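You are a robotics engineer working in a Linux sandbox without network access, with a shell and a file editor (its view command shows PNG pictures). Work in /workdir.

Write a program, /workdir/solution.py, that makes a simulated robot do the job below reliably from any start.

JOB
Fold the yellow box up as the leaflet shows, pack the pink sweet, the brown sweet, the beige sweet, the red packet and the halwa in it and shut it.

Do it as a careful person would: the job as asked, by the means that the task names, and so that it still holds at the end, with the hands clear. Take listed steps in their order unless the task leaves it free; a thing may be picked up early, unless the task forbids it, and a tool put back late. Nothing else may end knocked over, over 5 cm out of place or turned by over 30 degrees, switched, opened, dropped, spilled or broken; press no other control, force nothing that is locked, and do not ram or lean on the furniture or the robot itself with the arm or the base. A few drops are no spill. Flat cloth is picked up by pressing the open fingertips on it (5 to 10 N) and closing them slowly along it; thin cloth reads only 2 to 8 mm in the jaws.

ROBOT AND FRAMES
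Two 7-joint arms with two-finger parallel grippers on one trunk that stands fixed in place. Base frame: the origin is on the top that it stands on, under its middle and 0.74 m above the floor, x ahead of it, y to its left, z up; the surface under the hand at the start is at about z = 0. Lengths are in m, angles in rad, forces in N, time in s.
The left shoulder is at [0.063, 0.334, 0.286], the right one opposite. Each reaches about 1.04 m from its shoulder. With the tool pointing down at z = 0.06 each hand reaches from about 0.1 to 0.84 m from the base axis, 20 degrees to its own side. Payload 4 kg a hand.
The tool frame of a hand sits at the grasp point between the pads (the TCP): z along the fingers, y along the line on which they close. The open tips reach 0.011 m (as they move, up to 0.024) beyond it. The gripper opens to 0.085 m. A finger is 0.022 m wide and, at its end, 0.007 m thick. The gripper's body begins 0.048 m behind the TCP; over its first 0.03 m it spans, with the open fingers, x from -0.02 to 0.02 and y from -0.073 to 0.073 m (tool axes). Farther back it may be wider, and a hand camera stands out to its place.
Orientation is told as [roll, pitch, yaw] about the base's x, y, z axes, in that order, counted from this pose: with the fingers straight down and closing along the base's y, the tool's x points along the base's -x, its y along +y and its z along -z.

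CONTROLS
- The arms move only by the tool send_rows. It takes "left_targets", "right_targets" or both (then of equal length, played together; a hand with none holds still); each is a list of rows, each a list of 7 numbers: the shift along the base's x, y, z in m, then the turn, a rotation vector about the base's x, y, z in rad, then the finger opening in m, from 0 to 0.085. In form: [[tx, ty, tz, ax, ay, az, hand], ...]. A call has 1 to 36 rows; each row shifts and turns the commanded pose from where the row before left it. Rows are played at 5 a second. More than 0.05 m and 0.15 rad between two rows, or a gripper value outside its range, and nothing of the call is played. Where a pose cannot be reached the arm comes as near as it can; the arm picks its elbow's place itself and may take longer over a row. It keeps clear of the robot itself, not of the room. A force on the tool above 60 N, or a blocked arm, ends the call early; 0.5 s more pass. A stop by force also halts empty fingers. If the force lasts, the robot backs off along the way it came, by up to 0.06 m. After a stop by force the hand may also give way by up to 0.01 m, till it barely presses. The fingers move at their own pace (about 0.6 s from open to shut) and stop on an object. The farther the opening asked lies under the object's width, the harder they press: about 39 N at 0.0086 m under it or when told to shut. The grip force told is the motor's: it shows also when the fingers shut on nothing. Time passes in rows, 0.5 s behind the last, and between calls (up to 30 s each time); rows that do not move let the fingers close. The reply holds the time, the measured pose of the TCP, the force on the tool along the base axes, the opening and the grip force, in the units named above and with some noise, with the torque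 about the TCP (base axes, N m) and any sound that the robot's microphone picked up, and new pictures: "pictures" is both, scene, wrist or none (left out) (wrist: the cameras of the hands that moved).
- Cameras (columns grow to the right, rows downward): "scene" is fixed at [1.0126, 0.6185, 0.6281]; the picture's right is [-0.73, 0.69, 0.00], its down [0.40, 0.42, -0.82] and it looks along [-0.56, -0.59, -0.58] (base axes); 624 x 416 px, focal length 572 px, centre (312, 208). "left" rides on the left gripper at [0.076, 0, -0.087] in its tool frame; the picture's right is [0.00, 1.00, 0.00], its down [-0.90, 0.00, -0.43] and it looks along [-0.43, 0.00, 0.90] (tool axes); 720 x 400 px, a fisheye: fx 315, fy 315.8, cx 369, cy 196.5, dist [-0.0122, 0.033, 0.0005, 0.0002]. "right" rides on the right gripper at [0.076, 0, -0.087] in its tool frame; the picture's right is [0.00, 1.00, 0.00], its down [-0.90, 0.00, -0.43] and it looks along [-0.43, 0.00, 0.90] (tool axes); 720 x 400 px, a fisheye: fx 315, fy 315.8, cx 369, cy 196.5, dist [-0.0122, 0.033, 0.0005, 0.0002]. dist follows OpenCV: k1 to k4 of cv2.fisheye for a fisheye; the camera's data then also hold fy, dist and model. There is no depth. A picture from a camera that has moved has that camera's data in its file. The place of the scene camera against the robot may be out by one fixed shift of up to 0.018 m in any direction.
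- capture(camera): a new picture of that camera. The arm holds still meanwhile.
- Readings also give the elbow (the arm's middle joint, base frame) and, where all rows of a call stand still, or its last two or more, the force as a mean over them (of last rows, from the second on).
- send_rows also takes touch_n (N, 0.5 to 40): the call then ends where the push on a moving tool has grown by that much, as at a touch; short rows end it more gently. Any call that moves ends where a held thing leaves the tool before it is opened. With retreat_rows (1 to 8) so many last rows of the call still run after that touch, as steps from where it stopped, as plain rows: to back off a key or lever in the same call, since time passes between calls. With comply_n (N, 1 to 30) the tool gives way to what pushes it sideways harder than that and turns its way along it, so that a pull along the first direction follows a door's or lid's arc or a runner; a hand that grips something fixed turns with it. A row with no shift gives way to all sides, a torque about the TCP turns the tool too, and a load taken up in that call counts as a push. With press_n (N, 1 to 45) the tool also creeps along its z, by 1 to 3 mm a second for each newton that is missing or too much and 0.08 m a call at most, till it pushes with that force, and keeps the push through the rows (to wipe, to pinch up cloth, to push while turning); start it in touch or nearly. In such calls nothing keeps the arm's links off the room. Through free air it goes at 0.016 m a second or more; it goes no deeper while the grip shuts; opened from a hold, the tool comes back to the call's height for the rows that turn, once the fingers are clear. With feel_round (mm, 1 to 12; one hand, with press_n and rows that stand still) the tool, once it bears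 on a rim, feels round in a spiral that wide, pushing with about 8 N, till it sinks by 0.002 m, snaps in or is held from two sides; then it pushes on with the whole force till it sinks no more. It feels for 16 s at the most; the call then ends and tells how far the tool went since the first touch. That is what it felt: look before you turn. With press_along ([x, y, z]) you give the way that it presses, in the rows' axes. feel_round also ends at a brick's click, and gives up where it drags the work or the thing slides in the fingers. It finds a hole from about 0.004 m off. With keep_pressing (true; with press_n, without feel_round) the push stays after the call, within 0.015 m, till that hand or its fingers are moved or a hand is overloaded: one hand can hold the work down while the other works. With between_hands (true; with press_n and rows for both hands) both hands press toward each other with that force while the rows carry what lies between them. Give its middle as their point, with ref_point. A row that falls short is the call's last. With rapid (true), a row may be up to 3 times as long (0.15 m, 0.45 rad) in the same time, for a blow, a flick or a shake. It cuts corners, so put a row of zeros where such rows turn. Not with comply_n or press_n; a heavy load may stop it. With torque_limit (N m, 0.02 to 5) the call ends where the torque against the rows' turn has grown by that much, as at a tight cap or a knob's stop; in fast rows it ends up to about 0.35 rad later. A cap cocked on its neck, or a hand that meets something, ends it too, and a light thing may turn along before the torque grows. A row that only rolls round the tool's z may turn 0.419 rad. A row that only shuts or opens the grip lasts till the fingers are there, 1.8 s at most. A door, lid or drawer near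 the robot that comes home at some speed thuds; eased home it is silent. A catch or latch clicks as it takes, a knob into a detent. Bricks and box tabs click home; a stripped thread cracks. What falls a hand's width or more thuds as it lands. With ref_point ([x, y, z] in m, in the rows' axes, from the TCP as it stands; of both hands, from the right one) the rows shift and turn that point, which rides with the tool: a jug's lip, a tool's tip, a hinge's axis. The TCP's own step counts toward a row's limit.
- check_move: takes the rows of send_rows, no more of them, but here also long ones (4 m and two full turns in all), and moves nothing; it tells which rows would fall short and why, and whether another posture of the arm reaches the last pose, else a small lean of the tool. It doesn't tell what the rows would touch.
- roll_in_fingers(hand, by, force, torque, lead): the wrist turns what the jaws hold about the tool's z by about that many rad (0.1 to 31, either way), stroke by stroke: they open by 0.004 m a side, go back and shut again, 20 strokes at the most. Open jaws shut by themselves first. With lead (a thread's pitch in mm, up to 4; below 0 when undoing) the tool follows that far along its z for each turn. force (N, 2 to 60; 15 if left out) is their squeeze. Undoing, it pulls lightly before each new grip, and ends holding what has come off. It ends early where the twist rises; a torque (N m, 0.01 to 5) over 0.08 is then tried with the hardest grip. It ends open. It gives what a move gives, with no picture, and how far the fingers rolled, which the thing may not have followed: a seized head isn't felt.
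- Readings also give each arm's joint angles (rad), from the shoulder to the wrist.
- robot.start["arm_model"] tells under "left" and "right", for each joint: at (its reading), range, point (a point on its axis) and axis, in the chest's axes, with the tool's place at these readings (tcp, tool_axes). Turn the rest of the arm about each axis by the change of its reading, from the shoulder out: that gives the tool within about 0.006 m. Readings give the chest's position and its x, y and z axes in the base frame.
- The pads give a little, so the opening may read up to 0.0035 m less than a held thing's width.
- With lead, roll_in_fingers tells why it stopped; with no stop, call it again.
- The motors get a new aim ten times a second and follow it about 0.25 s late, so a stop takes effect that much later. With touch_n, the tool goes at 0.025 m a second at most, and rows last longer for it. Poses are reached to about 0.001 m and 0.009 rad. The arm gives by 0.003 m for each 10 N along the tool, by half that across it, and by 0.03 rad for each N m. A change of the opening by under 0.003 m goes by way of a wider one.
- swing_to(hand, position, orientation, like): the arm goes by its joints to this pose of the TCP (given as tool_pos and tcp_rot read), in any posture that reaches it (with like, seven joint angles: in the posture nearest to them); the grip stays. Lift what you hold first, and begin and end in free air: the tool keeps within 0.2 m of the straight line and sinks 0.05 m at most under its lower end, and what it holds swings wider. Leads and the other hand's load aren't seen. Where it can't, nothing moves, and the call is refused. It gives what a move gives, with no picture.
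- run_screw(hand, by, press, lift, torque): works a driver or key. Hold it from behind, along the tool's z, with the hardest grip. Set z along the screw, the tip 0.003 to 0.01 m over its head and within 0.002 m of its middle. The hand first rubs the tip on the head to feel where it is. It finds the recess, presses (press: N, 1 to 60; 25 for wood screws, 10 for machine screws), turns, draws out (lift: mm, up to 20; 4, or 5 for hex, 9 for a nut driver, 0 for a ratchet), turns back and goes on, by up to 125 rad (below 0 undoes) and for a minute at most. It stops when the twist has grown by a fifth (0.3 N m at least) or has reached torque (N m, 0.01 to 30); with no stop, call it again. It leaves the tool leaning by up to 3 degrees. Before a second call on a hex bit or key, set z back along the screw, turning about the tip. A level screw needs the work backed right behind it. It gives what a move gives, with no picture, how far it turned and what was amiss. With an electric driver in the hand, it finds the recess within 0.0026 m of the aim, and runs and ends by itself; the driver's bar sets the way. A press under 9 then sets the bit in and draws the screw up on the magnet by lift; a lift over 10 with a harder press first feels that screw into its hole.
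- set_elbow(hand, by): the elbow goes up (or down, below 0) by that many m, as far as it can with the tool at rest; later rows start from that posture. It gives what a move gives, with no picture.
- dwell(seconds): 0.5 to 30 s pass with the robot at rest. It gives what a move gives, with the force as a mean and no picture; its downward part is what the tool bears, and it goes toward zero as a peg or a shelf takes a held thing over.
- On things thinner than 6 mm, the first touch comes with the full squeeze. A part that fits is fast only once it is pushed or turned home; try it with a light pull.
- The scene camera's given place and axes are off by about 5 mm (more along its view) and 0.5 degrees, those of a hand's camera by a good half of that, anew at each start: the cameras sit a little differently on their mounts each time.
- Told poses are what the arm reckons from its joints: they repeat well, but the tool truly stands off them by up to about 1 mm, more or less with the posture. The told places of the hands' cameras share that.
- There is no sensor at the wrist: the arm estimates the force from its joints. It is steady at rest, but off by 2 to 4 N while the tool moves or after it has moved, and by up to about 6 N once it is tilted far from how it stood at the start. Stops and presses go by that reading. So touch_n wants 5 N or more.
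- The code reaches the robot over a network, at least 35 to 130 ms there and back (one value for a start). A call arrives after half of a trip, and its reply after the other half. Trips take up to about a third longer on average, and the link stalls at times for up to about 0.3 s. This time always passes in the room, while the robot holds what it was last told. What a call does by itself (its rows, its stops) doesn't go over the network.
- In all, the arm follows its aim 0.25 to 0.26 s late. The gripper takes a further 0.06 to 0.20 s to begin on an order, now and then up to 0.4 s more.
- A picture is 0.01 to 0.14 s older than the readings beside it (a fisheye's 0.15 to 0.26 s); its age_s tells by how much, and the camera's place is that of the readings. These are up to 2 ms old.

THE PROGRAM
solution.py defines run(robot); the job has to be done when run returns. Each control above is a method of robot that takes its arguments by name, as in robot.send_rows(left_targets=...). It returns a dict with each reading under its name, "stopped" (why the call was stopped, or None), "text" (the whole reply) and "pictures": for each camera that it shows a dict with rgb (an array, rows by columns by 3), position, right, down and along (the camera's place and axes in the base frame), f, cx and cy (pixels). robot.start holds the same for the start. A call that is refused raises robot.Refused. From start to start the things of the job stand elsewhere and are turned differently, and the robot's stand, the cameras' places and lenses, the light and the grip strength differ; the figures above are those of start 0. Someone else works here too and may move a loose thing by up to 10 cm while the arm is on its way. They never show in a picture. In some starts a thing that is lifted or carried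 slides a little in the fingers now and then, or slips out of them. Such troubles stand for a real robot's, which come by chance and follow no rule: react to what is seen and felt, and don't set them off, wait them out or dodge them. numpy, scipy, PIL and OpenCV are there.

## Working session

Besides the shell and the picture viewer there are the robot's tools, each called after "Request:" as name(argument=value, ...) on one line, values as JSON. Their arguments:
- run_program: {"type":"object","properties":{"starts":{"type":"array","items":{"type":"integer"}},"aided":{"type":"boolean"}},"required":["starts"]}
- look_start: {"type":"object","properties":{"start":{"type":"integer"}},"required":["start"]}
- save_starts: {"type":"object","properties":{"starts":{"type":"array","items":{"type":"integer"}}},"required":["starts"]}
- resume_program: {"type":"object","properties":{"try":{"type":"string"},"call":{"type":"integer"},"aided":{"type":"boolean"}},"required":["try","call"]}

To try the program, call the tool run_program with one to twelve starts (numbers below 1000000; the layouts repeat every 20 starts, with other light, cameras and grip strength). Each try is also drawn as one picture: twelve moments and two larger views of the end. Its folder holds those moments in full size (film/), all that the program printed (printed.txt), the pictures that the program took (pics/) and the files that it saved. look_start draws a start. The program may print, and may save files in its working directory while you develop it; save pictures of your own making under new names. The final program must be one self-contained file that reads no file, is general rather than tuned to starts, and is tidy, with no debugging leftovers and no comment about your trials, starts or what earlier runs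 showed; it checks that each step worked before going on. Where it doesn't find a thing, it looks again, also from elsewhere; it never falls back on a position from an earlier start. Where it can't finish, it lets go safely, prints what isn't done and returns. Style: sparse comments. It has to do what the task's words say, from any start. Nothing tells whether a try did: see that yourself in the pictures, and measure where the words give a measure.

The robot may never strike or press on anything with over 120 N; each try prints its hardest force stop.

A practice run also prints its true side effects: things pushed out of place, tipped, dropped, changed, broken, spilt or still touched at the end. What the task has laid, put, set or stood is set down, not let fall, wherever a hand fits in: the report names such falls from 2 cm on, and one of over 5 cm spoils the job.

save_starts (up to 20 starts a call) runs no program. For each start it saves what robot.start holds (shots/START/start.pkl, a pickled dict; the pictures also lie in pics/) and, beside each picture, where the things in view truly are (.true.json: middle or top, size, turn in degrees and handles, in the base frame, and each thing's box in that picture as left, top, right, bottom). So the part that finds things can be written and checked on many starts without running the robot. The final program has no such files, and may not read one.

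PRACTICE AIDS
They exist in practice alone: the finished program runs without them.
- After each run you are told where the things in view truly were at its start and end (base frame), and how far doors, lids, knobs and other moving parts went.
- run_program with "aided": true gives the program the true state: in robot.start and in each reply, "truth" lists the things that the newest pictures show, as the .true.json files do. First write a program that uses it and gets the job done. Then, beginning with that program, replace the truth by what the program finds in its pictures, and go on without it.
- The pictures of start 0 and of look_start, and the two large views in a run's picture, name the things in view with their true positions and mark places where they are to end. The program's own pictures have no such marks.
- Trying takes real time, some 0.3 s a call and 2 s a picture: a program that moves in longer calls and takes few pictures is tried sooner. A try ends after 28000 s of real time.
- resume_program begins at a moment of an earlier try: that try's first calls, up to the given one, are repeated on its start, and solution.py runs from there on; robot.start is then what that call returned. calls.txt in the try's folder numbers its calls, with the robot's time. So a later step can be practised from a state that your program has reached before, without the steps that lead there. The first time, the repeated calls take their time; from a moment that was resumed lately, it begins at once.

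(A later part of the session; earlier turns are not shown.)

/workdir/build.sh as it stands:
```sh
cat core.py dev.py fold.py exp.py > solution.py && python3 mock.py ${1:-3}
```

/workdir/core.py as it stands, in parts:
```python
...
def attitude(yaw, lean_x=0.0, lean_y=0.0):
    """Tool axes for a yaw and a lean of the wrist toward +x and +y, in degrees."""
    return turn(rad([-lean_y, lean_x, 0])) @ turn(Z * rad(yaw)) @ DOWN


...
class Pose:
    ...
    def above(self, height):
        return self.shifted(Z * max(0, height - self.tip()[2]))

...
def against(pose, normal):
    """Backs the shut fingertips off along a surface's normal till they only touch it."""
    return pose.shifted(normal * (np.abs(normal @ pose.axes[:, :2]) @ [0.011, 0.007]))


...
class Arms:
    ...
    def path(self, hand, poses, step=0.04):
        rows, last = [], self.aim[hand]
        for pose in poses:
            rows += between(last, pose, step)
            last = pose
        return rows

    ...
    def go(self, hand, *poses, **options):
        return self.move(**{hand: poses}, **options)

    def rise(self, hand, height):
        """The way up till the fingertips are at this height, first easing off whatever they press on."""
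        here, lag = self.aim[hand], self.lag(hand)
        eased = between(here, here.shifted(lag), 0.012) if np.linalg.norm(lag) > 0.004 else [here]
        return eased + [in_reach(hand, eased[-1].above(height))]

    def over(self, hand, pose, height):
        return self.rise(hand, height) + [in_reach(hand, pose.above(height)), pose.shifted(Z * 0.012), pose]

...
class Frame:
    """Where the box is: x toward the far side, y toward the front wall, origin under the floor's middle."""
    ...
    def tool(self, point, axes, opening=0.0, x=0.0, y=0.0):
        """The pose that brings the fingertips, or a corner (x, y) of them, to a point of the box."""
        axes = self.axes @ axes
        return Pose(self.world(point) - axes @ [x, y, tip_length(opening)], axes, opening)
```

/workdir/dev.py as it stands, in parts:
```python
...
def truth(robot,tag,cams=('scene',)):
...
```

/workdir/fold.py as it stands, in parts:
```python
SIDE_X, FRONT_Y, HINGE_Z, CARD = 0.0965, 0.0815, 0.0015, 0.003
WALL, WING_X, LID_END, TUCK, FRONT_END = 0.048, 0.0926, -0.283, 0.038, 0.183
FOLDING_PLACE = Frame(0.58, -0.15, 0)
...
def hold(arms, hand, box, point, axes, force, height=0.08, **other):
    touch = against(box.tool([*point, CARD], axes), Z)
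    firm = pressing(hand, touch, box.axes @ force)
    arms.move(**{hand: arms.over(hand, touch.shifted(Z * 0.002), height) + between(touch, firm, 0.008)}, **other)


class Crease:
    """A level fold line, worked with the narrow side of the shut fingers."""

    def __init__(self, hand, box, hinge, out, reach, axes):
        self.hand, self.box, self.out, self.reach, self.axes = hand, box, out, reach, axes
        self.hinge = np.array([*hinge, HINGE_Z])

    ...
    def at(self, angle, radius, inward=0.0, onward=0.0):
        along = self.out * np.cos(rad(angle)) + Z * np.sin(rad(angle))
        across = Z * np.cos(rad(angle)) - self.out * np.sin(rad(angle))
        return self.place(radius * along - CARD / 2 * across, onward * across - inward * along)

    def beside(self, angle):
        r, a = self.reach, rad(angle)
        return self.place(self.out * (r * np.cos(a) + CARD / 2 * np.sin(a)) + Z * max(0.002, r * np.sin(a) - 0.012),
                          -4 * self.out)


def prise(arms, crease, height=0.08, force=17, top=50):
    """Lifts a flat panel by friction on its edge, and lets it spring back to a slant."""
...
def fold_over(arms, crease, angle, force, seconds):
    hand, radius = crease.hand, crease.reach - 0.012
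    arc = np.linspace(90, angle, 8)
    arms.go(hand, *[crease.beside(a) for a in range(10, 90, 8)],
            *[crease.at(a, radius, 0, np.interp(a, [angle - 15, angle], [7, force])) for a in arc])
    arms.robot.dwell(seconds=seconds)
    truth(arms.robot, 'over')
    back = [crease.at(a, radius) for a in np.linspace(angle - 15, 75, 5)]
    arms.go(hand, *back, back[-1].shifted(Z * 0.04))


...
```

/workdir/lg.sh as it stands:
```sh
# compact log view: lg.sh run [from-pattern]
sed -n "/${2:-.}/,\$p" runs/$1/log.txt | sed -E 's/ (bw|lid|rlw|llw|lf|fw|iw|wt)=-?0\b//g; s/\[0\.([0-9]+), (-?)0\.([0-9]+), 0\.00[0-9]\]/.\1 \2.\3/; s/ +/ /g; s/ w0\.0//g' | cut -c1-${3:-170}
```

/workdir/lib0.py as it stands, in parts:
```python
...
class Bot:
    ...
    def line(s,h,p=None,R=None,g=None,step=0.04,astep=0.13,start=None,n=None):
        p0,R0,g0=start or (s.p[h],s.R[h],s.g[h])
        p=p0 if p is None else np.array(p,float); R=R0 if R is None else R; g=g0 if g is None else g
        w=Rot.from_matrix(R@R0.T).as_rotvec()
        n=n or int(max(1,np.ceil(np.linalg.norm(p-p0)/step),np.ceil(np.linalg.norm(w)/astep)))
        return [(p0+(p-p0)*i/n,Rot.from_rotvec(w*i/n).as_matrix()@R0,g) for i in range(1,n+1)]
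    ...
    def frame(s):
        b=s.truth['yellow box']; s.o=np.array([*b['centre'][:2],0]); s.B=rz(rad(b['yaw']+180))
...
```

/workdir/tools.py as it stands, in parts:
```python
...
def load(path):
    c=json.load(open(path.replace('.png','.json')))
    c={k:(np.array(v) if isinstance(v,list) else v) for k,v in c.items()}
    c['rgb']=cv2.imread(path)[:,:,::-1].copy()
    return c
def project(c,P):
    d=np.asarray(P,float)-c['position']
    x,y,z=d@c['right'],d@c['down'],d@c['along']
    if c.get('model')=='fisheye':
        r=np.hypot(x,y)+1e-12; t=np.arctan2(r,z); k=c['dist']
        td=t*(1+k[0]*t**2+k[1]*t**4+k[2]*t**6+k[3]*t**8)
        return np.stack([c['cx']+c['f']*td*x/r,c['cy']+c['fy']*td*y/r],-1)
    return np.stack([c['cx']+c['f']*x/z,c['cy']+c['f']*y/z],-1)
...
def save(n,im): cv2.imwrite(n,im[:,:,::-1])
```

```bash
cd /workdir && sh lg.sh 019_start11 . 260
```

```text
# start .579 -.15 -180.0 0 fw=90 iw=110 lbe=80 lfe=90 ls=88 rbe=80 rs=88 wt=62
 188.0 l tip[ 0 80 16] e2/0 F[ 0 1 -1] w10.4 stopped in row 2 (left hand): the held thing left the tool; the commanded pose is now the measured one
# squeeze .579 -.149 180.0 0 fw=90 iw=119 lbe=80 lfe=90 ls=88 rbe=79 rs=88 wt=58
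 189.7 r tip[ 1 -21 69] e1/0 F[ 0 0 -2] 
 191.7 r tip[-60 76 61] e3/1 F[-3 -5 1] 
 q [0.81, 1.096, 0.44, 0.956, -0.442, 1.161, -0.415] [0.744, 0.654, 0.539, 1.953, -1.173, 0.59, -0.925]
 193.1 r tip[-62 76 53] e3/1 F[-4 -5 5] 
# press 10 .583 -.146 -180.0 0 bw=-1 fw=90 iw=119 lbe=80 lfe=90 ls=88 rbe=79 rs=88 wt=60
 194.4 r tip[-66 73 52] e9/1 F[-4 -4 16] 
# press 20 .583 -.146 -180.0 0 bw=-1 fw=90 iw=119 lbe=80 lfe=90 ls=88 rbe=79 rs=88 wt=61
 195.7 r tip[-66 74 52] e16/2 F[-3 -3 25] 
# press 30 .583 -.146 -180.0 1 bw=-1 fw=90 iw=115 lbe=80 lfe=90 ls=88 rbe=79 rs=88 wt=65
 197.2 r tip[-66 74 51] e22/2 F[-2 1 4] heard: click, click | stopped in row 3 (left hand): the held thing left the tool; the commanded pose is now the measured one
# press 40 .583 -.145 180.0 0 fw=90 iw=99 lbe=80 lfe=90 ls=89 rbe=79 rs=89 wt=80
 198.6 l tip[ 0 76 16] e5/0 F[0 1 1] w30.1 
# open .583 -.145 180.0 0 fw=90 iw=99 lbe=80 lfe=90 ls=89 rbe=79 rs=89 wt=80
 200.2 r tip[-66 69 69] e10/1 F[ -1 -6 -10] 
# lifted .583 -.145 180.0 0 fw=90 iw=99 lbe=80 lfe=90 ls=89 rbe=79 rs=89 wt=80
 201.6 l tip[-1 75 81] e4/0 F[ 0 0 -2] w70.1 
# opened .583 -.145 180.0 0 fw=90 iw=99 lbe=80 lfe=90 ls=89 rbe=79 rs=89 wt=80
```

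```bash
cd /workdir && ls runs/019_start11/pics runs/019_start11/film; cat runs/019_start11/printed.txt | head
```

```text
runs/019_start11/film:
00_185s.png
01_186s.png
02_188s.png
03_193s.png
04_194s.png
05_196s.png
06_196s.png
07_197s.png
08_199s.png
09_200s.png
10_202s.png
11_202s.png

runs/019_start11/pics:
117_scene.json
117_scene.png
119_scene.json
119_scene.png
123_scene.json
123_scene.png
125_scene.json
125_scene.png
127_scene.json
127_scene.png
129_scene.json
129_scene.png
131_scene.json
131_scene.png
133_scene.json
133_scene.png
135_scene.json
135_scene.png
136_left.json
136_left.png
```

View /workdir/runs/019_start11/film.png

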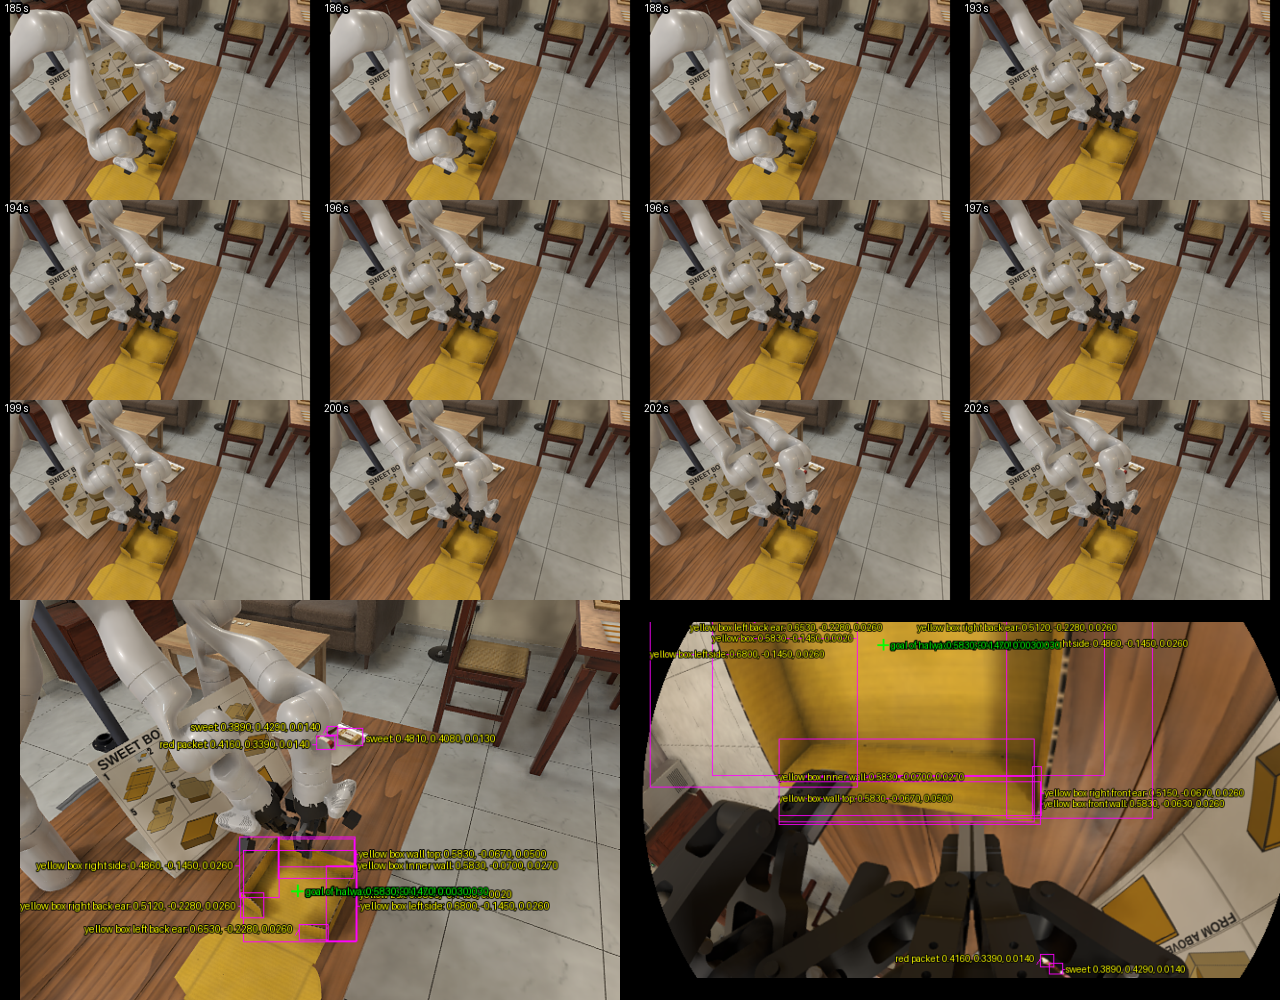

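```bash
cd /workdir
cat mock.py tools.py; cat runs/019_start11/pics/123_scene.json; cat start0/pics/000_scene.json
```

```text
import sys, pickle, json, numpy as np, runpy, os
from scipy.spatial.transform import Rotation as R
class Refused(Exception): pass
class Mock:
    Refused=Refused
    def __init__(s,n):
        s.start=pickle.load(open(f'/workdir/shots/{n}/start.pkl','rb'))
        s.start['truth']=sum([json.load(open(f'/workdir/shots/{n}/pics/000_{c}.true.json'))['things'] for c in ('scene',)],[])
        s.st=dict(s.start); s.t=0; s.calls=0; s.pics=0; s.track=[]
    def reply(s,stop=None):
        s.calls+=1; s.st['clock']=s.t; s.st['stopped']=stop; s.st['text']=''; s.st['pictures']={}; return dict(s.st)
    def send_rows(s,left_targets=None,right_targets=None,**k):
        if left_targets and right_targets: assert len(left_targets)==len(right_targets)
        n=len(left_targets or right_targets); assert 1<=n<=36
        for i in range(n):
            for h,rows in (('left',left_targets),('right',right_targets)):
                if not rows: continue
                r=rows[i]; json.dumps(r)
                assert np.linalg.norm(r[:3])<=0.05 and np.linalg.norm(r[3:6])<=0.15 and 0<=r[6]<=0.085,r
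                s.st[h+'_tool_pos']=list(np.add(s.st[h+'_tool_pos'],r[:3]))
                s.st[h+'_tcp_rot']=list((R.from_rotvec(r[3:6])*R.from_euler('xyz',s.st[h+'_tcp_rot'])).as_euler('xyz'))
                s.st[h+'_grip_width']=r[6]
            s.track.append((s.calls,{h:(s.st[h+'_tool_pos'],s.st[h+'_tcp_rot'],s.st[h+'_grip_width']) for h in('left','right')}))
        json.dumps(k); s.t+=0.2*n+0.6
        return s.reply('the force on the tool changed' if 'touch_n' in k else None)
    def swing_to(s,hand,position,orientation,like=None):
        s.st[hand+'_tool_pos']=position; s.st[hand+'_tcp_rot']=orientation; s.t+=4; return s.reply()
    def dwell(s,seconds): s.t+=seconds; return s.reply()
    def set_elbow(s,hand,by): return s.reply()
    def check_move(s,**k): return {'text':''}
    def capture(s,camera):
        s.pics+=1; return {'pictures':{camera:s.start['pictures'][camera]},'truth':s.start['truth'],'text':'','stopped':None}
if __name__=='__main__':
    os.makedirs('/tmp/m',exist_ok=True); os.chdir('/tmp/m')
    m=Mock(int(sys.argv[1])); runpy.run_path('/workdir/solution.py')['run'](m); print('ok: t=%.0f calls=%d pics=%d'%(m.t,m.calls,m.pics))
    pickle.dump(m.track,open('/tmp/m/track.pkl','wb'))
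import numpy as np, cv2, json, glob, pickle
def load(path):
    c=json.load(open(path.replace('.png','.json')))
    c={k:(np.array(v) if isinstance(v,list) else v) for k,v in c.items()}
    c['rgb']=cv2.imread(path)[:,:,::-1].copy()
    return c
def project(c,P):
    d=np.asarray(P,float)-c['position']
    x,y,z=d@c['right'],d@c['down'],d@c['along']
    if c.get('model')=='fisheye':
        r=np.hypot(x,y)+1e-12; t=np.arctan2(r,z); k=c['dist']
        td=t*(1+k[0]*t**2+k[1]*t**4+k[2]*t**6+k[3]*t**8)
        return np.stack([c['cx']+c['f']*td*x/r,c['cy']+c['fy']*td*y/r],-1)
    return np.stack([c['cx']+c['f']*x/z,c['cy']+c['f']*y/z],-1)
def ortho(c,o,psi,xr,yr,z,res):
    xs=np.arange(xr[0],xr[1],res); ys=np.arange(yr[0],yr[1],res)
    Y,X=np.meshgrid(ys,xs)
    P=np.stack([o[0]+X*np.cos(psi)-Y*np.sin(psi),o[1]+X*np.sin(psi)+Y*np.cos(psi),X*0+z],-1)
    uv=project(c,P).astype(np.float32)
    return cv2.remap(c['rgb'],uv[...,0],uv[...,1],cv2.INTER_CUBIC)
def grid(im,xr,yr,res,step=0.02):
    im=im.copy()
    for x in np.arange(np.ceil(xr[0]/step)*step,xr[1],step):
        r=int(round((x-xr[0])/res)); im[r,::4]=(0,0,255); cv2.putText(im,'%d'%round(x*1000),(0,r),0,0.4,(255,255,255))
    for y in np.arange(np.ceil(yr[0]/step)*step,yr[1],step):
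        r=int(round((y-yr[0])/res)); im[::4,min(r,im.shape[1]-1)]=(0,0,255); cv2.putText(im,'%d'%round(y*1000),(r,10),0,0.4,(255,255,255))
    return im
def save(n,im): cv2.imwrite(n,im[:,:,::-1])
{"position": [0.8054, -0.5395, 0.7516], "right": [0.9117, 0.4108, 0.0], "down": [0.2945, -0.6536, -0.6972], "along": [-0.2864, 0.6357, -0.7169], "f": 400.5, "cx": 312.0, "cy": 208.0, "age_s": 0.055}{"position": [1.0126, 0.6185, 0.6281], "right": [-0.7282, 0.6854, 0.0], "down": [0.397, 0.4217, -0.8152], "along": [-0.5587, -0.5936, -0.5792], "f": 571.5, "cx": 312.0, "cy": 208.0, "age_s": 0.021}
```

```bash
cd /workdir && cat > shape.py <<'EOF'
import numpy as np
from scipy.spatial.transform import Rotation as R
DOWN=np.diag([-1.,1,-1])
def boxes(w):
    h=w/2; tip=np.interp(w,[0,0.02,0.04,0.06,0.085],[0.0238,0.0234,0.0216,0.0182,0.011])
    k=np.interp(w,[0,0.085],[0.05,0.073])
    out=[]
    for s in (1,-1):
        out.append(('pad',(0,s*(h+0.0035),tip-0.019),(0.011,0.0035,0.019)))
        out.append(('fing',(0,s*(h+0.014),tip-0.05),(0.014,0.014,0.014)))
        out.append(('link',(0,s*(k-0.02),-0.062),(0.02,0.02,0.028)))
    out+= [('body',(0,0,-0.115),(0.038,0.045,0.04)),('cam',(0.082,0,-0.102),(0.022,0.022,0.022)),('brk',(0.07,0,-0.15),(0.04,0.03,0.025)),('wrist',(0,0,-0.24),(0.042,0.042,0.09))]
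    return out
def corners(c,h):
    return np.array([[c[0]+a*h[0],c[1]+b*h[1],c[2]+d*h[2]] for a in(-1,1) for b in(-1,1) for d in(-1,1)])
def cloud(w,n=4):
    P=[];N=[]
    g=np.linspace(-1,1,n); G=np.array([[a,b,c] for a in g for b in g for c in g if max(abs(a),abs(b),abs(c))==1])
    for name,c,h in boxes(w): P.append(c+G*h); N+=[name]*len(G)
    return np.vstack(P),N
def axes(rot): return R.from_euler('xyz',rot).as_matrix()@DOWN
def gap(a,b):
    best=(9,'','')
    for (p,q,flip) in ((a,b,0),(b,a,1)):
        P,N=cloud(p[2]); W=P@axes(p[1]).T+p[0]; L=(W-q[0])@axes(q[1])
        for name,c,h in boxes(q[2]):
            e=np.abs(L-c)-h; d=np.linalg.norm(np.maximum(e,0),axis=1)+np.minimum(e.max(1),0); i=d.argmin()
            if d[i]<best[0]: best=(d[i],name,N[i]) if flip else (d[i],N[i],name)
    return best
EOF
python3 - <<'EOF'
import pickle,cv2,numpy as np,tools,shape
ims=[]
for n in range(20):
    s=pickle.load(open(f'shots/{n}/start.pkl','rb')); c=tools.load(f'shots/{n}/pics/000_scene.png')
    for h in ('left','right'):
        A=shape.axes(s[h+'_tcp_rot']); p=np.array(s[h+'_tool_pos'])
        u=tools.project(c,p+A@[0.03,0,-0.1]); dist=np.linalg.norm(p-c['position'])
        if 50<u[0]<574 and 50<u[1]<366: ims.append((c['f']/dist,n,h,c,A,p,u))
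ims.sort(key=lambda t:-t[0]); out=[]
for sc,n,h,c,A,p,u in ims[:4]:
    k=800/sc*1.8; im=cv2.resize(c['rgb'],None,fx=k,fy=k,interpolation=cv2.INTER_CUBIC); raw=im.copy()
    for name,cc,hh in shape.boxes(0.085):
        q=((tools.project(c,shape.corners(cc,hh)@A.T+p)+.5)*k).astype(int)
        for i in range(8):
            for j in (1,2,4):
                if not i&j: cv2.line(im,tuple(map(int,q[i])),tuple(map(int,q[i|j])),(0,255,0),1)
    x,y=(u*k).astype(int)
    cut=lambda im:cv2.copyMakeBorder(im,300,300,300,300,0)[y+90:y+510,x+140:x+460]
    out.append(np.vstack([cut(raw),cut(im)])); print(n,h,sc,c['position'])
tools.save('v/a.png',np.hstack(out))
EOF
```

```text
12 left 814.4196630381052 [0.8199 0.7671 0.7261]
15 left 724.227176594929 [1.0231 0.4634 0.8356]
6 left 696.1717205721203 [0.8085 0.5703 0.7965]
4 left 679.7402320308977 [0.9741 0.5028 0.7988]
```

View /workdir/v/a.png

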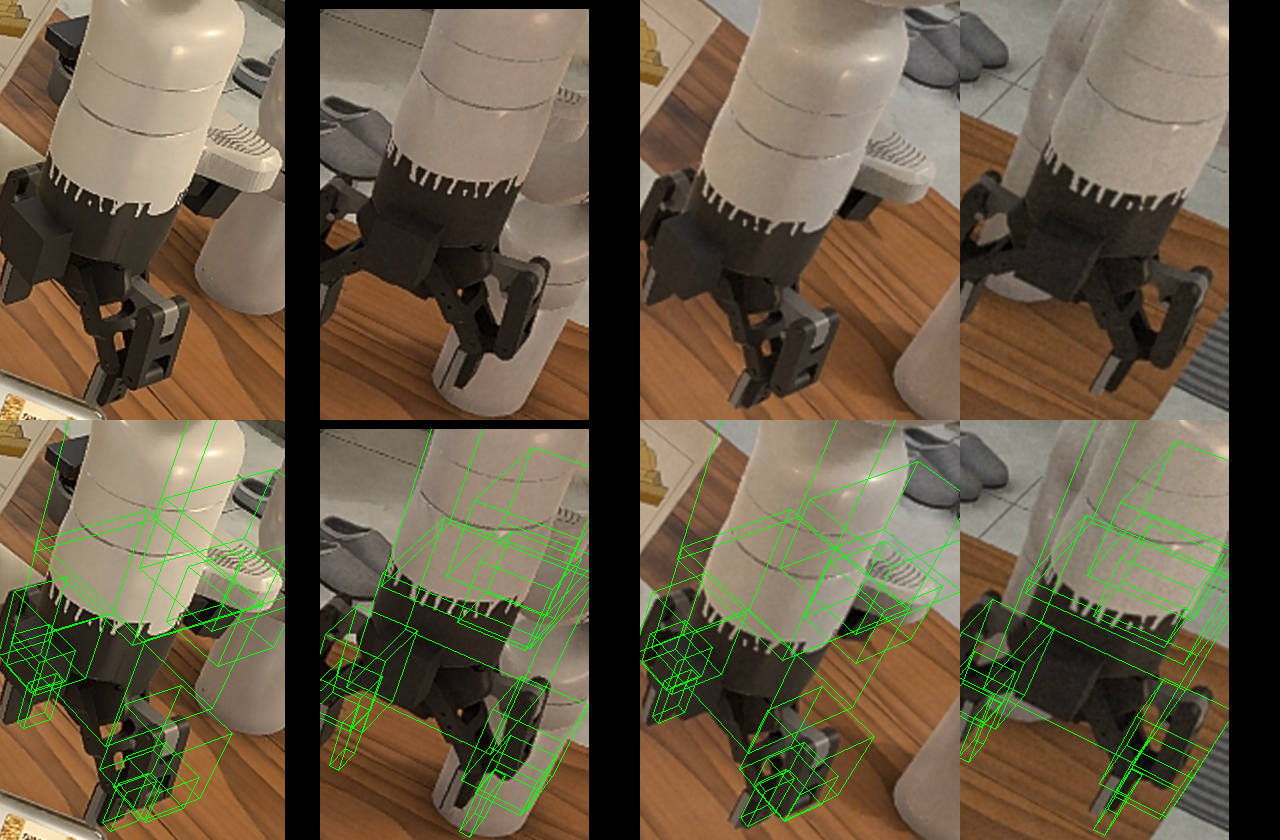

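```bash
cd /workdir && python3 - <<'EOF'
import re
s=open('shape.py').read()
s=s.replace("[0.05,0.073]","[0.062,0.073]").replace("('cam',(0.082,0,-0.102),(0.022,0.022,0.022)),('brk',(0.07,0,-0.15),(0.04,0.03,0.025))","('cam',(0.08,0,-0.103),(0.02,0.02,0.022)),('brk',(0.06,0,-0.143),(0.028,0.046,0.016)),('plug',(-0.042,0,-0.095),(0.012,0.018,0.022))").replace("(0.038,0.045,0.04)","(0.038,0.038,0.04)").replace("(0.042,0.042,0.09)","(0.04,0.04,0.09)")
open('shape.py','w').write(s)
s=open('mock.py').read()
s+='''    import shape; sys.path.insert(0,'/workdir')
    worst={}
    for call,st in m.track:
        l,r=st['left'],st['right']
        if np.linalg.norm(np.subtract(l[0],r[0]))<0.3:
            g=shape.gap(l,r)
            if g[0]<worst.get(call,(0.015,))[0]: worst[call]=g+(np.round(l[0],3),np.round(r[0],3))
    for c,g in worst.items(): print('call',c+1,'gap %.0f'%(g[0]*1000),*g[1:])
'''
open('mock.py','w').write(s)
EOF
cat core.py dev.py fold.py exp_013.py > solution.py; python3 mock.py 11; python3 - <<'EOF'
import sys; sys.path.insert(0,'/workdir')
exec(open('/workdir/core.py').read()); import shape
box=Frame(0.58,-0.15,0)
f=lambda p:(p.pos,Rotation.from_matrix(p.axes@DOWN).as_euler('xyz'),p.opening)
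for xl,xr,att in ((0,-0.06,(-270,-12,-18)),(0.025,-0.075,(-270,-12,-18)),(0.03,-0.075,(-270,-15,-15))):
    l=box.tool([xl,0.078,0.016],attitude(-180),0.01); r=against(box.tool([xr,0.079,0.052],attitude(*att)),Z)
    print(shape.gap(f(l),f(r)))
EOF
```

```text
ok: t=183 calls=55 pics=32
call 22 gap -8 plug link [0.655 0.019 0.1  ] [ 0.592 -0.014  0.109]
(np.float64(-0.022368749931763705), 'body', 'link')
(np.float64(-0.0026195187134553967), 'plug', 'link')
(np.float64(0.00599624753526372), 'plug', 'link')
```

```bash
cd /workdir && python3 - <<'EOF'
s=open('fold.py').read()
s=s.replace("back = [crease.at(a, radius) for a in np.linspace(angle - 15, 75, 5)]","back = [crease.at(a, radius) for a in np.linspace(angle - 15, 0.6 * angle - 20, 6)]")
open('fold.py','w').write(s)
EOF
cat > exp.py <<'EOF'
PACKING_PLACE = Frame(0.575, -0.05, 0)
def run(robot):
    arms=Arms(robot); box=truth(robot,'start'); arms.aim['right'].opening=0
    grip = lambda frame, w: frame.tool([0.03, 0.078, 0.025], attitude(-180), w)
    arms.go('right',box.tool([-0.12,0,0.1],attitude(-270,0,-18)),box.tool([-0.1,-0.15,0.1],attitude(-180)))
    arms.go('left', *arms.over('left', grip(box, 0.04), 0.07), grip(box, 0), grip(box,0))
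    arms.go('left', grip(PACKING_PLACE, 0), step=0.015)
    arms.go('left', grip(PACKING_PLACE, 0.04), grip(PACKING_PLACE,0.04).above(0.08)); 
    CUR['box']=box=truth(robot,'carried')
    for side in (1,-1):
        axes=attitude(-180)
        hold(arms,'left',box,(-side*0.045,-0.185),attitude(-90,-8,28),[side*8,0,-35],right=arms.rise('right',0.085)+[box.tool([side*0.15,-0.25,0.085],axes)])
        c=Crease('right',box,(side*WING_X,-0.225),side*X,TUCK,axes)
        if prise(arms,c):
            box=c.box=truth(robot,'released')
            fold_over(arms,c,175,12,6)
        box=truth(robot,'rest')
    axes=attitude(-270)
    hold(arms,'left',box,(0,-0.185),attitude(-90,-8,28),[0,-8,-35],right=arms.rise('right',0.085)+[box.tool([-0.05,-0.34,0.085],attitude(-200)),box.tool([0,-0.34,0.085],axes)])
    c=Crease('right',box,(0,LID_END),-Y,TUCK,axes)
    if prise(arms,c):
        box=c.box=truth(robot,'released')
        fold_over(arms,c,175,12,6)
    box=truth(robot,'rest')
    hold(arms,'left',box,(0,0.0),attitude(-90,-8,10),[0,-4,-35]); box=truth(robot,'held')
    c=Crease('right',box,(0,-FRONT_Y),-Y,0.203,axes)
    if prise(arms,c,force=10,top=40):
        box=c.box=truth(robot,'released')
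        fold_over(arms,c,90,3,5)
    box=truth(robot,'rest',('scene','left','right'))
EOF
sh build.sh 11 | tail; tail -3 runs/019_start11/calls.txt
```

```text
ok: t=70 calls=21 pics=13
call 10 gap -9 plug link [ 0.546 -0.162  0.101] [ 0.511 -0.211  0.109]
106 201.6 s send_rows
107 201.7 s capture
108 201.9 s capture
```

```bash
cd /workdir && python3 - <<'EOF'
s=open('dev.py').read()
s=s.replace("    seen={}\n","    seen={}\n    if hasattr(robot,'track') and 'want' in CUR: return CUR['want']\n",1)
open('dev.py','w').write(s)
s=open('exp.py').read()
s=s.replace("    arms=Arms(robot); box=truth","    CUR['want']=FOLDING_PLACE; arms=Arms(robot); box=truth").replace("    CUR['box']=box=truth(robot,'carried')","    CUR['want']=PACKING_PLACE; box=truth(robot,'carried')")
s=s.replace("right=arms.rise('right',0.085)+[box.tool([side*0.15,-0.25,0.085],axes)])","right=arms.rise('right',0.085)+[box.tool([0.06,-0.29,0.085],axes),box.tool([side*0.15,-0.27,0.085],axes)])")
open('exp.py','w').write(s)
EOF
sh build.sh 11 | tail
```

```text
ok: t=70 calls=21 pics=0
```

Request:
resume_program(try="019_start11", call=106, aided=true)

```text
start 11: the program ran to its end; ended at 286 s after 26 calls; force stops 0; side effects: sweet box is still touched; picture: runs/020_start11/film.png
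truly, at the start (base frame, m): yellow box middle [0.6, 0.009, 0.002], turned 149.0 degrees; sweet middle [0.296, 0.451, 0.014], turned -13.0 degrees; yellow box inside top [0.599, 0.007, 0.003], turned 149.0 degrees; sweet middle [0.389, 0.429, 0.014], turned -13.0 degrees; sweet middle [0.481, 0.408, 0.013], turned -13.0 degrees; red packet middle [0.416, 0.339, 0.014], turned -13.0 degrees; halwa middle [0.318, 0.361, 0.015], turned -103.0 degrees; sweet box leaflet middle [0.263, -0.007, 0.133], turned 78.0 degrees; sweet tray middle [0.376, 0.389, 0.005], turned -103.0 degrees; yellow box right back ear middle [0.442, -0.018, 0.002], turned to 0.0 degrees (shut 90.0, open 0.0); yellow box right side middle [0.497, 0.072, 0.002], turned to 0.0 degrees (shut 90.0, open 0.0); yellow box right lid wing middle [0.396, -0.112, 0.002], turned to 0.0 degrees (shut 90.0, open 0.0); yellow box right front ear middle [0.553, 0.163, 0.002], turned to -0.0 degrees (shut 90.0, open 0.0); yellow box back wall middle [0.545, -0.082, 0.002], turned to -0.0 degrees (shut 90.0, open 0.0); yellow box lid middle [0.492, -0.167, 0.002], turned to 0.0 degrees (shut 90.0, open 0.0); yellow box front wall middle [0.655, 0.099, 0.002], turned to -0.0 degrees (shut 90.0, open 0.0)
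truly, at the end (base frame, m): yellow box middle [0.576, -0.049, 0.002], turned 180.0 degrees; sweet middle [0.296, 0.451, 0.014], turned -13.0 degrees; yellow box inside top [0.576, -0.051, 0.003], turned 180.0 degrees; sweet middle [0.389, 0.429, 0.014], turned -13.0 degrees; sweet middle [0.481, 0.408, 0.013], turned -13.0 degrees; red packet middle [0.416, 0.339, 0.014], turned -13.0 degrees; halwa middle [0.318, 0.361, 0.015], turned -103.0 degrees; yellow box lid flap middle [0.575, -0.324, 0.04], turned to 101.6 degrees (shut 90.0, open 0.0); yellow box inner wall middle [0.577, 0.025, 0.027], turned to 101.3 degrees (shut 90.0, open 0.0); yellow box front wall middle [0.577, 0.032, 0.026], turned to 89.5 degrees (shut 90.0, open 0.0); yellow box wall top middle [0.577, 0.029, 0.05], turned to 77.6 degrees (shut 90.0, open 0.0); yellow box right side middle [0.479, -0.049, 0.026], turned to 88.9 degrees (shut 90.0, open 0.0); yellow box left side middle [0.673, -0.05, 0.026], turned to 88.9 degrees (shut 90.0, open 0.0); yellow box lid middle [0.575, -0.255, 0.011], turned to 7.4 degrees (shut 90.0, open 0.0); yellow box left front ear middle [0.645, 0.029, 0.026], turned to 89.6 degrees (shut 90.0, open 0.0); yellow box right back ear middle [0.505, -0.132, 0.026], turned to 79.2 degrees (shut 90.0, open 0.0)
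truly, parts that move: yellow box right back ear turns from 90 (shut) to 0 (open) degrees: 0 at the start, 0 to 79.5 on the way, 79.2 at the end; yellow box right side turns from 90 (shut) to 0 (open) degrees: 0 at the start, 0 to 88.9 on the way, 88.9 at the end; yellow box right lid wing turns from 90 (shut) to 0 (open) degrees: 0 at the start, 0 to 172 on the way, 101.9 at the end; yellow box right front ear turns from 90 (shut) to 0 (open) degrees: -0 at the start, -0 to -0 on the way, -0 at the end; yellow box back wall turns from 90 (shut) to 0 (open) degrees: -0 at the start, -0.8 to 15.3 on the way, 0.1 at the end; yellow box lid turns from 90 (shut) to 0 (open) degrees: 0 at the start, -0.1 to 33 on the way, 7.4 at the end; yellow box front wall turns from 90 (shut) to 0 (open) degrees: -0 at the start, -0 to 90.5 on the way, 89.5 at the end; yellow box wall top turns from 90 (shut) to 0 (open) degrees: 62.1 at the start, 57.7 to 79.9 on the way, 77.6 at the end
```

```bash
cd /workdir && sh lg.sh 020_start11 . 200 | sed -E 's/ (lbe|rbe|lfe|rfe|ls|rs|wt|iw|fw)=[0-9]+//g'
```

```text
 205.4 r tip[ 479 -301 100] e1/0 F[ 0 0 -1] 
 207.4 l tip[610 -72 24] e1/0 F[ 1 -1 -1] w9.6 
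 209.5 l tip[605 29 24] e1/0 F[ 0 -2 -2] w9.6 
 210.7 l tip[605 29 79] e1/0 F[-1 0 -2] w40.3 
 215.5 l tip[ 531 -234 8] e22/1 F[-8 2 27] r tip[ 724 -320 85] e1/0 F[-2 0 -1] 
 218.9 r tip[ 717 -280 1] e14/2 F[22 -4 0] 
 222.3 r tip[ 695 -276 23] e5/1 F[6 0 2] 
 223.5 r tip[ 725 -276 4] e1/0 F[1 1 0] 
 227.0 l tip[ 619 -235 8] e26/2 F[ 6 -2 20] r tip[ 424 -321 85] e1/0 F[2 0 0] 
 230.4 r tip[ 433 -276 0] e11/2 F[-16 0 1] 
 233.8 r tip[ 441 -277 25] e11/2 F[-15 -3 3] 
 235.0 r tip[ 424 -276 4] e1/0 F[ 0 -1 -2] 
 239.2 r tip[ 498 -275 6] e9/1 F[-1 0 14] 
 247.8 r tip[ 467 -276 68] e1/0 F[ 0 0 -2] 
 251.7 l tip[ 575 -235 8] e22/1 F[-4 6 24] r tip[ 574 -390 85] e1/0 F[ 0 -1 -2] 
 254.9 r tip[ 574 -383 0] e17/2 F[ 1 -22 4] 
 258.3 r tip[ 573 -366 27] e11/1 F[ 1 -11 2] 
 259.5 r tip[ 574 -390 4] e1/0 F[ 0 -1 0] 
 263.7 r tip[ 574 -317 6] e9/1 F[-2 -1 12] 
 273.0 r tip[ 574 -348 67] e1/0 F[ 0 -1 -1] 
 276.8 l tip[575 -50 4] e22/1 F[-4 2 31] 
 280.1 r tip[ 574 -344 0] e8/1 F[ 0 -8 3] 
 283.5 r tip[ 572 -290 128] e2/0 F[ 0 -1 -2] 
 285.8 r tip[ 574 -353 15] e1/0 F[ 0 1 -1] 
```

```bash
cd /workdir && grep '^#' runs/020_start11/log.txt | sed -E 's/ (lbe|rbe|lfe|rfe|ls|rs|wt|iw|fw)=[0-9]+//g'; grep -n . runs/020_start11/calls.txt | tail -28 | cut -d: -f2 | tr '\n' ';'; head -5 runs/020_start11/log.txt
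```

```text
105 200.3 s capture;106 201.6 s send_rows;107 205.4 s send_rows;108 207.4 s send_rows;109 209.5 s send_rows;110 210.7 s send_rows;111 215.5 s send_rows;112 218.9 s send_rows;113 222.3 s send_rows;114 223.5 s send_rows;115 227.0 s send_rows;116 230.4 s send_rows;117 233.8 s send_rows;118 235.0 s send_rows;119 239.2 s send_rows;120 245.8 s dwell;121 247.8 s send_rows;122 251.7 s send_rows;123 254.9 s send_rows;124 258.3 s send_rows;125 259.5 s send_rows;126 263.7 s send_rows;127 270.3 s dwell;128 273.0 s send_rows;129 276.8 s send_rows;130 280.1 s send_rows;131 283.5 s send_rows;132 285.8 s send_rows;  205.4 r tip[ 479 -301  100] e1/0 F[ 0  0 -1] w0.0 
  207.4 l tip[610 -72  24] e1/0 F[ 1 -1 -1] w9.6 
  209.5 l tip[605  29  24] e1/0 F[ 0 -2 -2] w9.6 
  210.7 l tip[605  29  79] e1/0 F[-1  0 -2] w40.3 
  215.5 l tip[ 531 -234    8] e22/1 F[-8  2 27] w0.0 r tip[ 724 -320   85] e1/0 F[-2  0 -1] w0.0 
```

View /workdir/runs/020_start11/film.png

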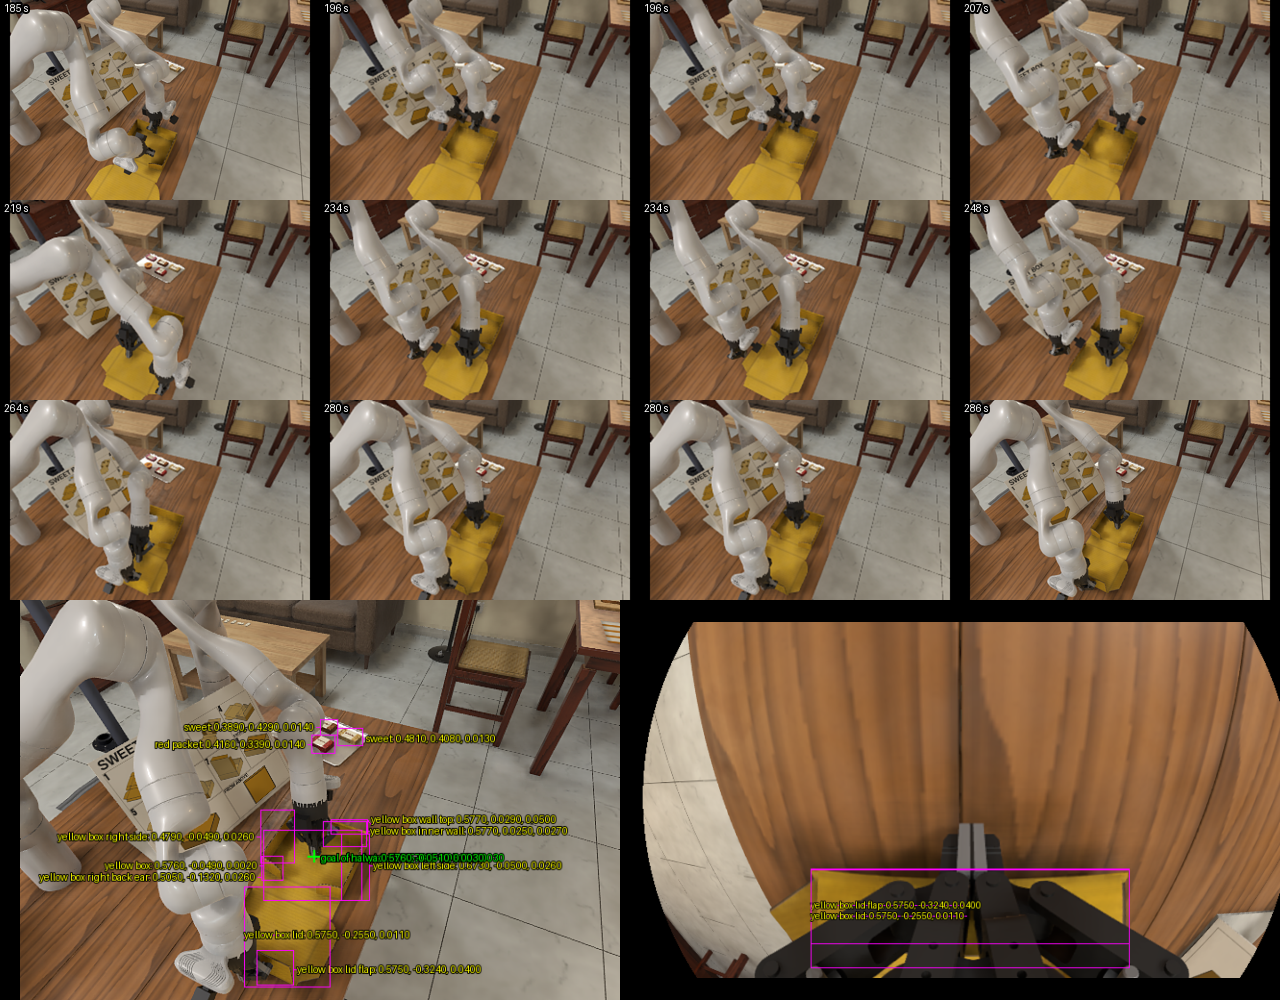

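```bash
cd /workdir && sed -i "s/hasattr(robot,'track')/type(robot).__name__=='Mock'/" dev.py && python3 - <<'EOF'
s=open('fold.py').read()
s=s.replace("def __init__(self, hand, box, hinge, out, reach, axes):\n        self.hand, self.box, self.out, self.reach, self.axes = hand, box, out, reach, axes",
"def __init__(self, hand, box, hinge, out, reach, axes, overlap=0.012):\n        self.hand, self.box, self.out, self.reach, self.axes, self.overlap = hand, box, out, reach, axes, overlap")
s=s.replace("max(0.002, r * np.sin(a) - 0.012)","max(0.002, r * np.sin(a) - self.overlap)").replace("crease.reach - 0.012","crease.reach - crease.overlap")
s=s.replace("[crease.beside(a) for a in range(10, 90, 8)]","[crease.beside(a) for a in range(2, 90, 6)]")
open('fold.py','w').write(s)
EOF
cat > exp.py <<'EOF'
PACKING_PLACE = Frame(0.575, -0.05, 0)
def run(robot):
    CUR['want']=PACKING_PLACE; arms=Arms(robot); box=truth(robot,'start'); arms.aim['right'].opening=0
    for side in (1,-1):
        axes=attitude(-180)
        hold(arms,'left',box,(-side*0.045,-0.185),attitude(-90,-8,28),[side*11,0,-45],right=arms.rise('right',0.085)+[box.tool([0.06,-0.29,0.085],axes),box.tool([side*0.15,-0.27,0.085],axes)])
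        c=Crease('right',box,(side*WING_X,-0.222),side*X,TUCK,axes)
        ok=prise(arms,c,force=15)
        box=c.box=truth(robot,'released')
        fold_over(arms,c,175,12,6)
        box=truth(robot,'rest')
    axes=attitude(-270)
    hold(arms,'left',box,(0,-0.185),attitude(-90,-8,28),[0,-11,-45],right=arms.rise('right',0.085)+[box.tool([-0.05,-0.34,0.085],attitude(-200)),box.tool([0,-0.34,0.085],axes)])
    c=Crease('right',box,(0,LID_END),-Y,TUCK,axes)
    if prise(arms,c):
        box=c.box=truth(robot,'released')
        fold_over(arms,c,175,12,6)
    box=truth(robot,'rest')
    hold(arms,'left',box,(0,0.0),attitude(-90,-8,10),[0,-4,-35]); box=truth(robot,'held')
    c=Crease('right',box,(0,-FRONT_Y),-Y,0.203,axes,0.02)
    prise(arms,c,force=10,top=30)
    box=c.box=truth(robot,'released'); c.reach=0.199
    fold_over(arms,c,90,3,5)
    box=truth(robot,'rest',('scene','left','right'))
EOF
sh build.sh 11 | tail
```

```text
ok: t=89 calls=25 pics=0
call 1 gap -5 body link [ 0.527 -0.224  0.101] [ 0.582 -0.261  0.15 ]
call 12 gap 15 link link [ 0.6   -0.217 -0.002] [ 0.496 -0.272  0.03 ]
```

Request:
resume_program(try="020_start11", call=110, aided=true)

```text
start 11: the program ran to its end; ended at 318 s after 48 calls; force stops 0; side effects: sweet box is still touched; picture: runs/021_start11/film.png
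truly, at the start (base frame, m): yellow box middle [0.6, 0.009, 0.002], turned 149.0 degrees; sweet middle [0.296, 0.451, 0.014], turned -13.0 degrees; yellow box inside top [0.599, 0.007, 0.003], turned 149.0 degrees; sweet middle [0.389, 0.429, 0.014], turned -13.0 degrees; sweet middle [0.481, 0.408, 0.013], turned -13.0 degrees; red packet middle [0.416, 0.339, 0.014], turned -13.0 degrees; halwa middle [0.318, 0.361, 0.015], turned -103.0 degrees; sweet box leaflet middle [0.263, -0.007, 0.133], turned 78.0 degrees; sweet tray middle [0.376, 0.389, 0.005], turned -103.0 degrees; yellow box right back ear middle [0.442, -0.018, 0.002], turned to 0.0 degrees (shut 90.0, open 0.0); yellow box right side middle [0.497, 0.072, 0.002], turned to 0.0 degrees (shut 90.0, open 0.0); yellow box right lid wing middle [0.396, -0.112, 0.002], turned to 0.0 degrees (shut 90.0, open 0.0); yellow box right front ear middle [0.553, 0.163, 0.002], turned to -0.0 degrees (shut 90.0, open 0.0); yellow box back wall middle [0.545, -0.082, 0.002], turned to -0.0 degrees (shut 90.0, open 0.0); yellow box lid middle [0.492, -0.167, 0.002], turned to 0.0 degrees (shut 90.0, open 0.0); yellow box front wall middle [0.655, 0.099, 0.002], turned to -0.0 degrees (shut 90.0, open 0.0)
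truly, at the end (base frame, m): yellow box middle [0.583, -0.049, 0.001], turned -179.0 degrees; yellow box inside top [0.583, -0.051, 0.003], turned -179.0 degrees; sweet middle [0.389, 0.429, 0.014], turned -13.0 degrees; sweet middle [0.481, 0.408, 0.013], turned -13.0 degrees; red packet middle [0.416, 0.339, 0.014], turned -13.0 degrees; yellow box inner wall middle [0.582, 0.026, 0.027], turned to 101.4 degrees (shut 90.0, open 0.0); yellow box front wall middle [0.582, 0.033, 0.026], turned to 89.5 degrees (shut 90.0, open 0.0); yellow box wall top middle [0.582, 0.029, 0.05], turned to 77.6 degrees (shut 90.0, open 0.0); yellow box right side middle [0.486, -0.051, 0.026], turned to 88.8 degrees (shut 90.0, open 0.0); yellow box left side middle [0.68, -0.047, 0.026], turned to 88.8 degrees (shut 90.0, open 0.0); yellow box lid flap middle [0.589, -0.316, 0.063], turned to 101.8 degrees (shut 90.0, open 0.0); yellow box right back ear middle [0.515, -0.134, 0.026], turned to 79.1 degrees (shut 90.0, open 0.0); yellow box back wall middle [0.586, -0.155, 0.002], turned to 0.1 degrees (shut 90.0, open 0.0); yellow box left back ear middle [0.656, -0.131, 0.026], turned to 79.4 degrees (shut 90.0, open 0.0); yellow box lid middle [0.588, -0.252, 0.024], turned to 16.7 degrees (shut 90.0, open 0.0); yellow box left lid wing middle [0.676, -0.248, 0.042], turned to 101.8 degrees (shut 90.0, open 0.0)
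truly, parts that move: yellow box right back ear turns from 90 (shut) to 0 (open) degrees: 0 at the start, 0 to 79.3 on the way, 79.1 at the end; yellow box right side turns from 90 (shut) to 0 (open) degrees: 0 at the start, 0 to 88.9 on the way, 88.8 at the end; yellow box right lid wing turns from 90 (shut) to 0 (open) degrees: 0 at the start, 0 to 1.2 on the way, 1.1 at the end; yellow box right front ear turns from 90 (shut) to 0 (open) degrees: -0 at the start, -0 to 89.6 on the way, 89.6 at the end; yellow box back wall turns from 90 (shut) to 0 (open) degrees: -0 at the start, -0.1 to 0.1 on the way, 0.1 at the end; yellow box lid turns from 90 (shut) to 0 (open) degrees: 0 at the start, -0.1 to 27.2 on the way, 16.7 at the end; yellow box front wall turns from 90 (shut) to 0 (open) degrees: -0 at the start, -0 to 89.6 on the way, 89.5 at the end; yellow box wall top turns from 90 (shut) to 0 (open) degrees: 79.7 at the start, 77.6 to 79.7 on the way, 77.6 at the end
```

```bash
cd /workdir && sh lg.sh 021_start11 . 300 | sed -E 's/ (lbe|rbe|lfe|rfe|ls|rs|wt|iw|fw)=[0-9]+//g'; tail -1 runs/021_start11/calls.txt
```

```text
# start .577 -.049 180.0 0
 215.8 l tip[ -45 -185 8] e28/2 F[-11 0 32] r tip[ 149 -270 85] e1/0 F[-2 1 -1] 
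 219.2 r tip[ 143 -223 1] e13/2 F[20 0 0] 
 222.7 r tip[ 128 -224 31] e14/2 F[13 -1 7] 
# prised True .578 -.05 180.0 0 llw=55
 224.0 r tip[ 149 -221 4] e1/0 F[0 0 0] 
# released .578 -.05 180.0 0 llw=26
 229.3 r tip[ 77 -221 6] e10/0 F[-2 1 12] 
# over .578 -.05 180.0 0 llw=172
 238.0 r tip[ 107 -222 67] e1/0 F[ 0 0 -2] 
# rest .579 -.05 180.0 0 llw=102
 242.4 l tip[ 44 -185 9] e35/3 F[-1 0 0] r tip[-150 -270 85] e0/0 F[ 0 0 -1] stops so far: 1 | stopped in row 16 (left hand): the arm was blocked; the commanded pose is now the measured one
 245.9 r tip[-133 -223 1] e2/0 F[-2 -1 0] stops so far: 1
 249.3 r tip[-123 -222 27] e1/0 F[ 1 0 -1] stops so far: 1
# prised False .584 -.049 -179.0 0 llw=102 rlw=1
 250.6 r tip[-159 -220 3] e1/0 F[ 0 0 -1] stops so far: 1
# released .583 -.049 -179.0 0 llw=102 rlw=1
 255.9 r tip[ -80 -222 3] e5/0 F[-3 0 10] stops so far: 1
# over .583 -.049 -179.0 0 llw=102 rlw=1
 264.9 r tip[-109 -221 67] e2/0 F[ 0 1 -1] stops so far: 1
# rest .583 -.049 -179.0 0 llw=102 rlw=1
 268.8 l tip[ 0 -186 7] e28/1 F[-3 9 31] r tip[ -1 -340 85] e1/0 F[-1 1 0] stops so far: 1
 272.0 r tip[ -1 -333 1] e17/2 F[ 0 -21 3] stops so far: 1
 275.4 r tip[ -1 -321 30] e16/2 F[ 0 -18 12] stops so far: 1
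# prised True .583 -.049 -179.0 0 llw=102 lf=48 rlw=1
 276.7 r tip[ -1 -340 3] e1/0 F[ 0 -1 -1] stops so far: 1
# released .583 -.049 -179.0 0 llw=102 lf=20 rlw=1
 282.1 r tip[ 0 -266 6] e9/1 F[-1 0 14] stops so far: 1
# over .583 -.049 -179.0 0 llw=102 lf=172 rlw=1
 291.6 r tip[ -1 -297 67] e1/0 F[ 1 0 -2] stops so far: 1
# rest .583 -.049 -179.0 0 llw=102 lf=102 rlw=1
 295.7 l tip[1 0 5] e23/1 F[-2 3 31] stops so far: 1
# held .583 -.049 -179.0 0 lf=102
 299.0 r tip[ 0 -295 0] e9/1 F[ -1 -11 3] stops so far: 1
 302.4 r tip[ -1 -262 101] e3/0 F[ 3 -5 0] stops so far: 1
# prised False .583 -.049 -179.0 0 lid=27 lf=102
 304.1 r tip[ 0 -303 14] e0/0 F[ 0 -1 -1] stops so far: 1
# released .583 -.049 -179.0 0 lid=5 lf=102
 309.5 r tip[ -1 -91 180] e1/0 F[1 0 0] stops so far: 1
# over .583 -.049 -179.0 0
 317.6 r tip[ -1 -241 140] e1/0 F[ 1 0 -2] stops so far: 1
# rest .583 -.049 -179.0 0 llw=102 lid=17 lf=102
158 317.9 s capture
```

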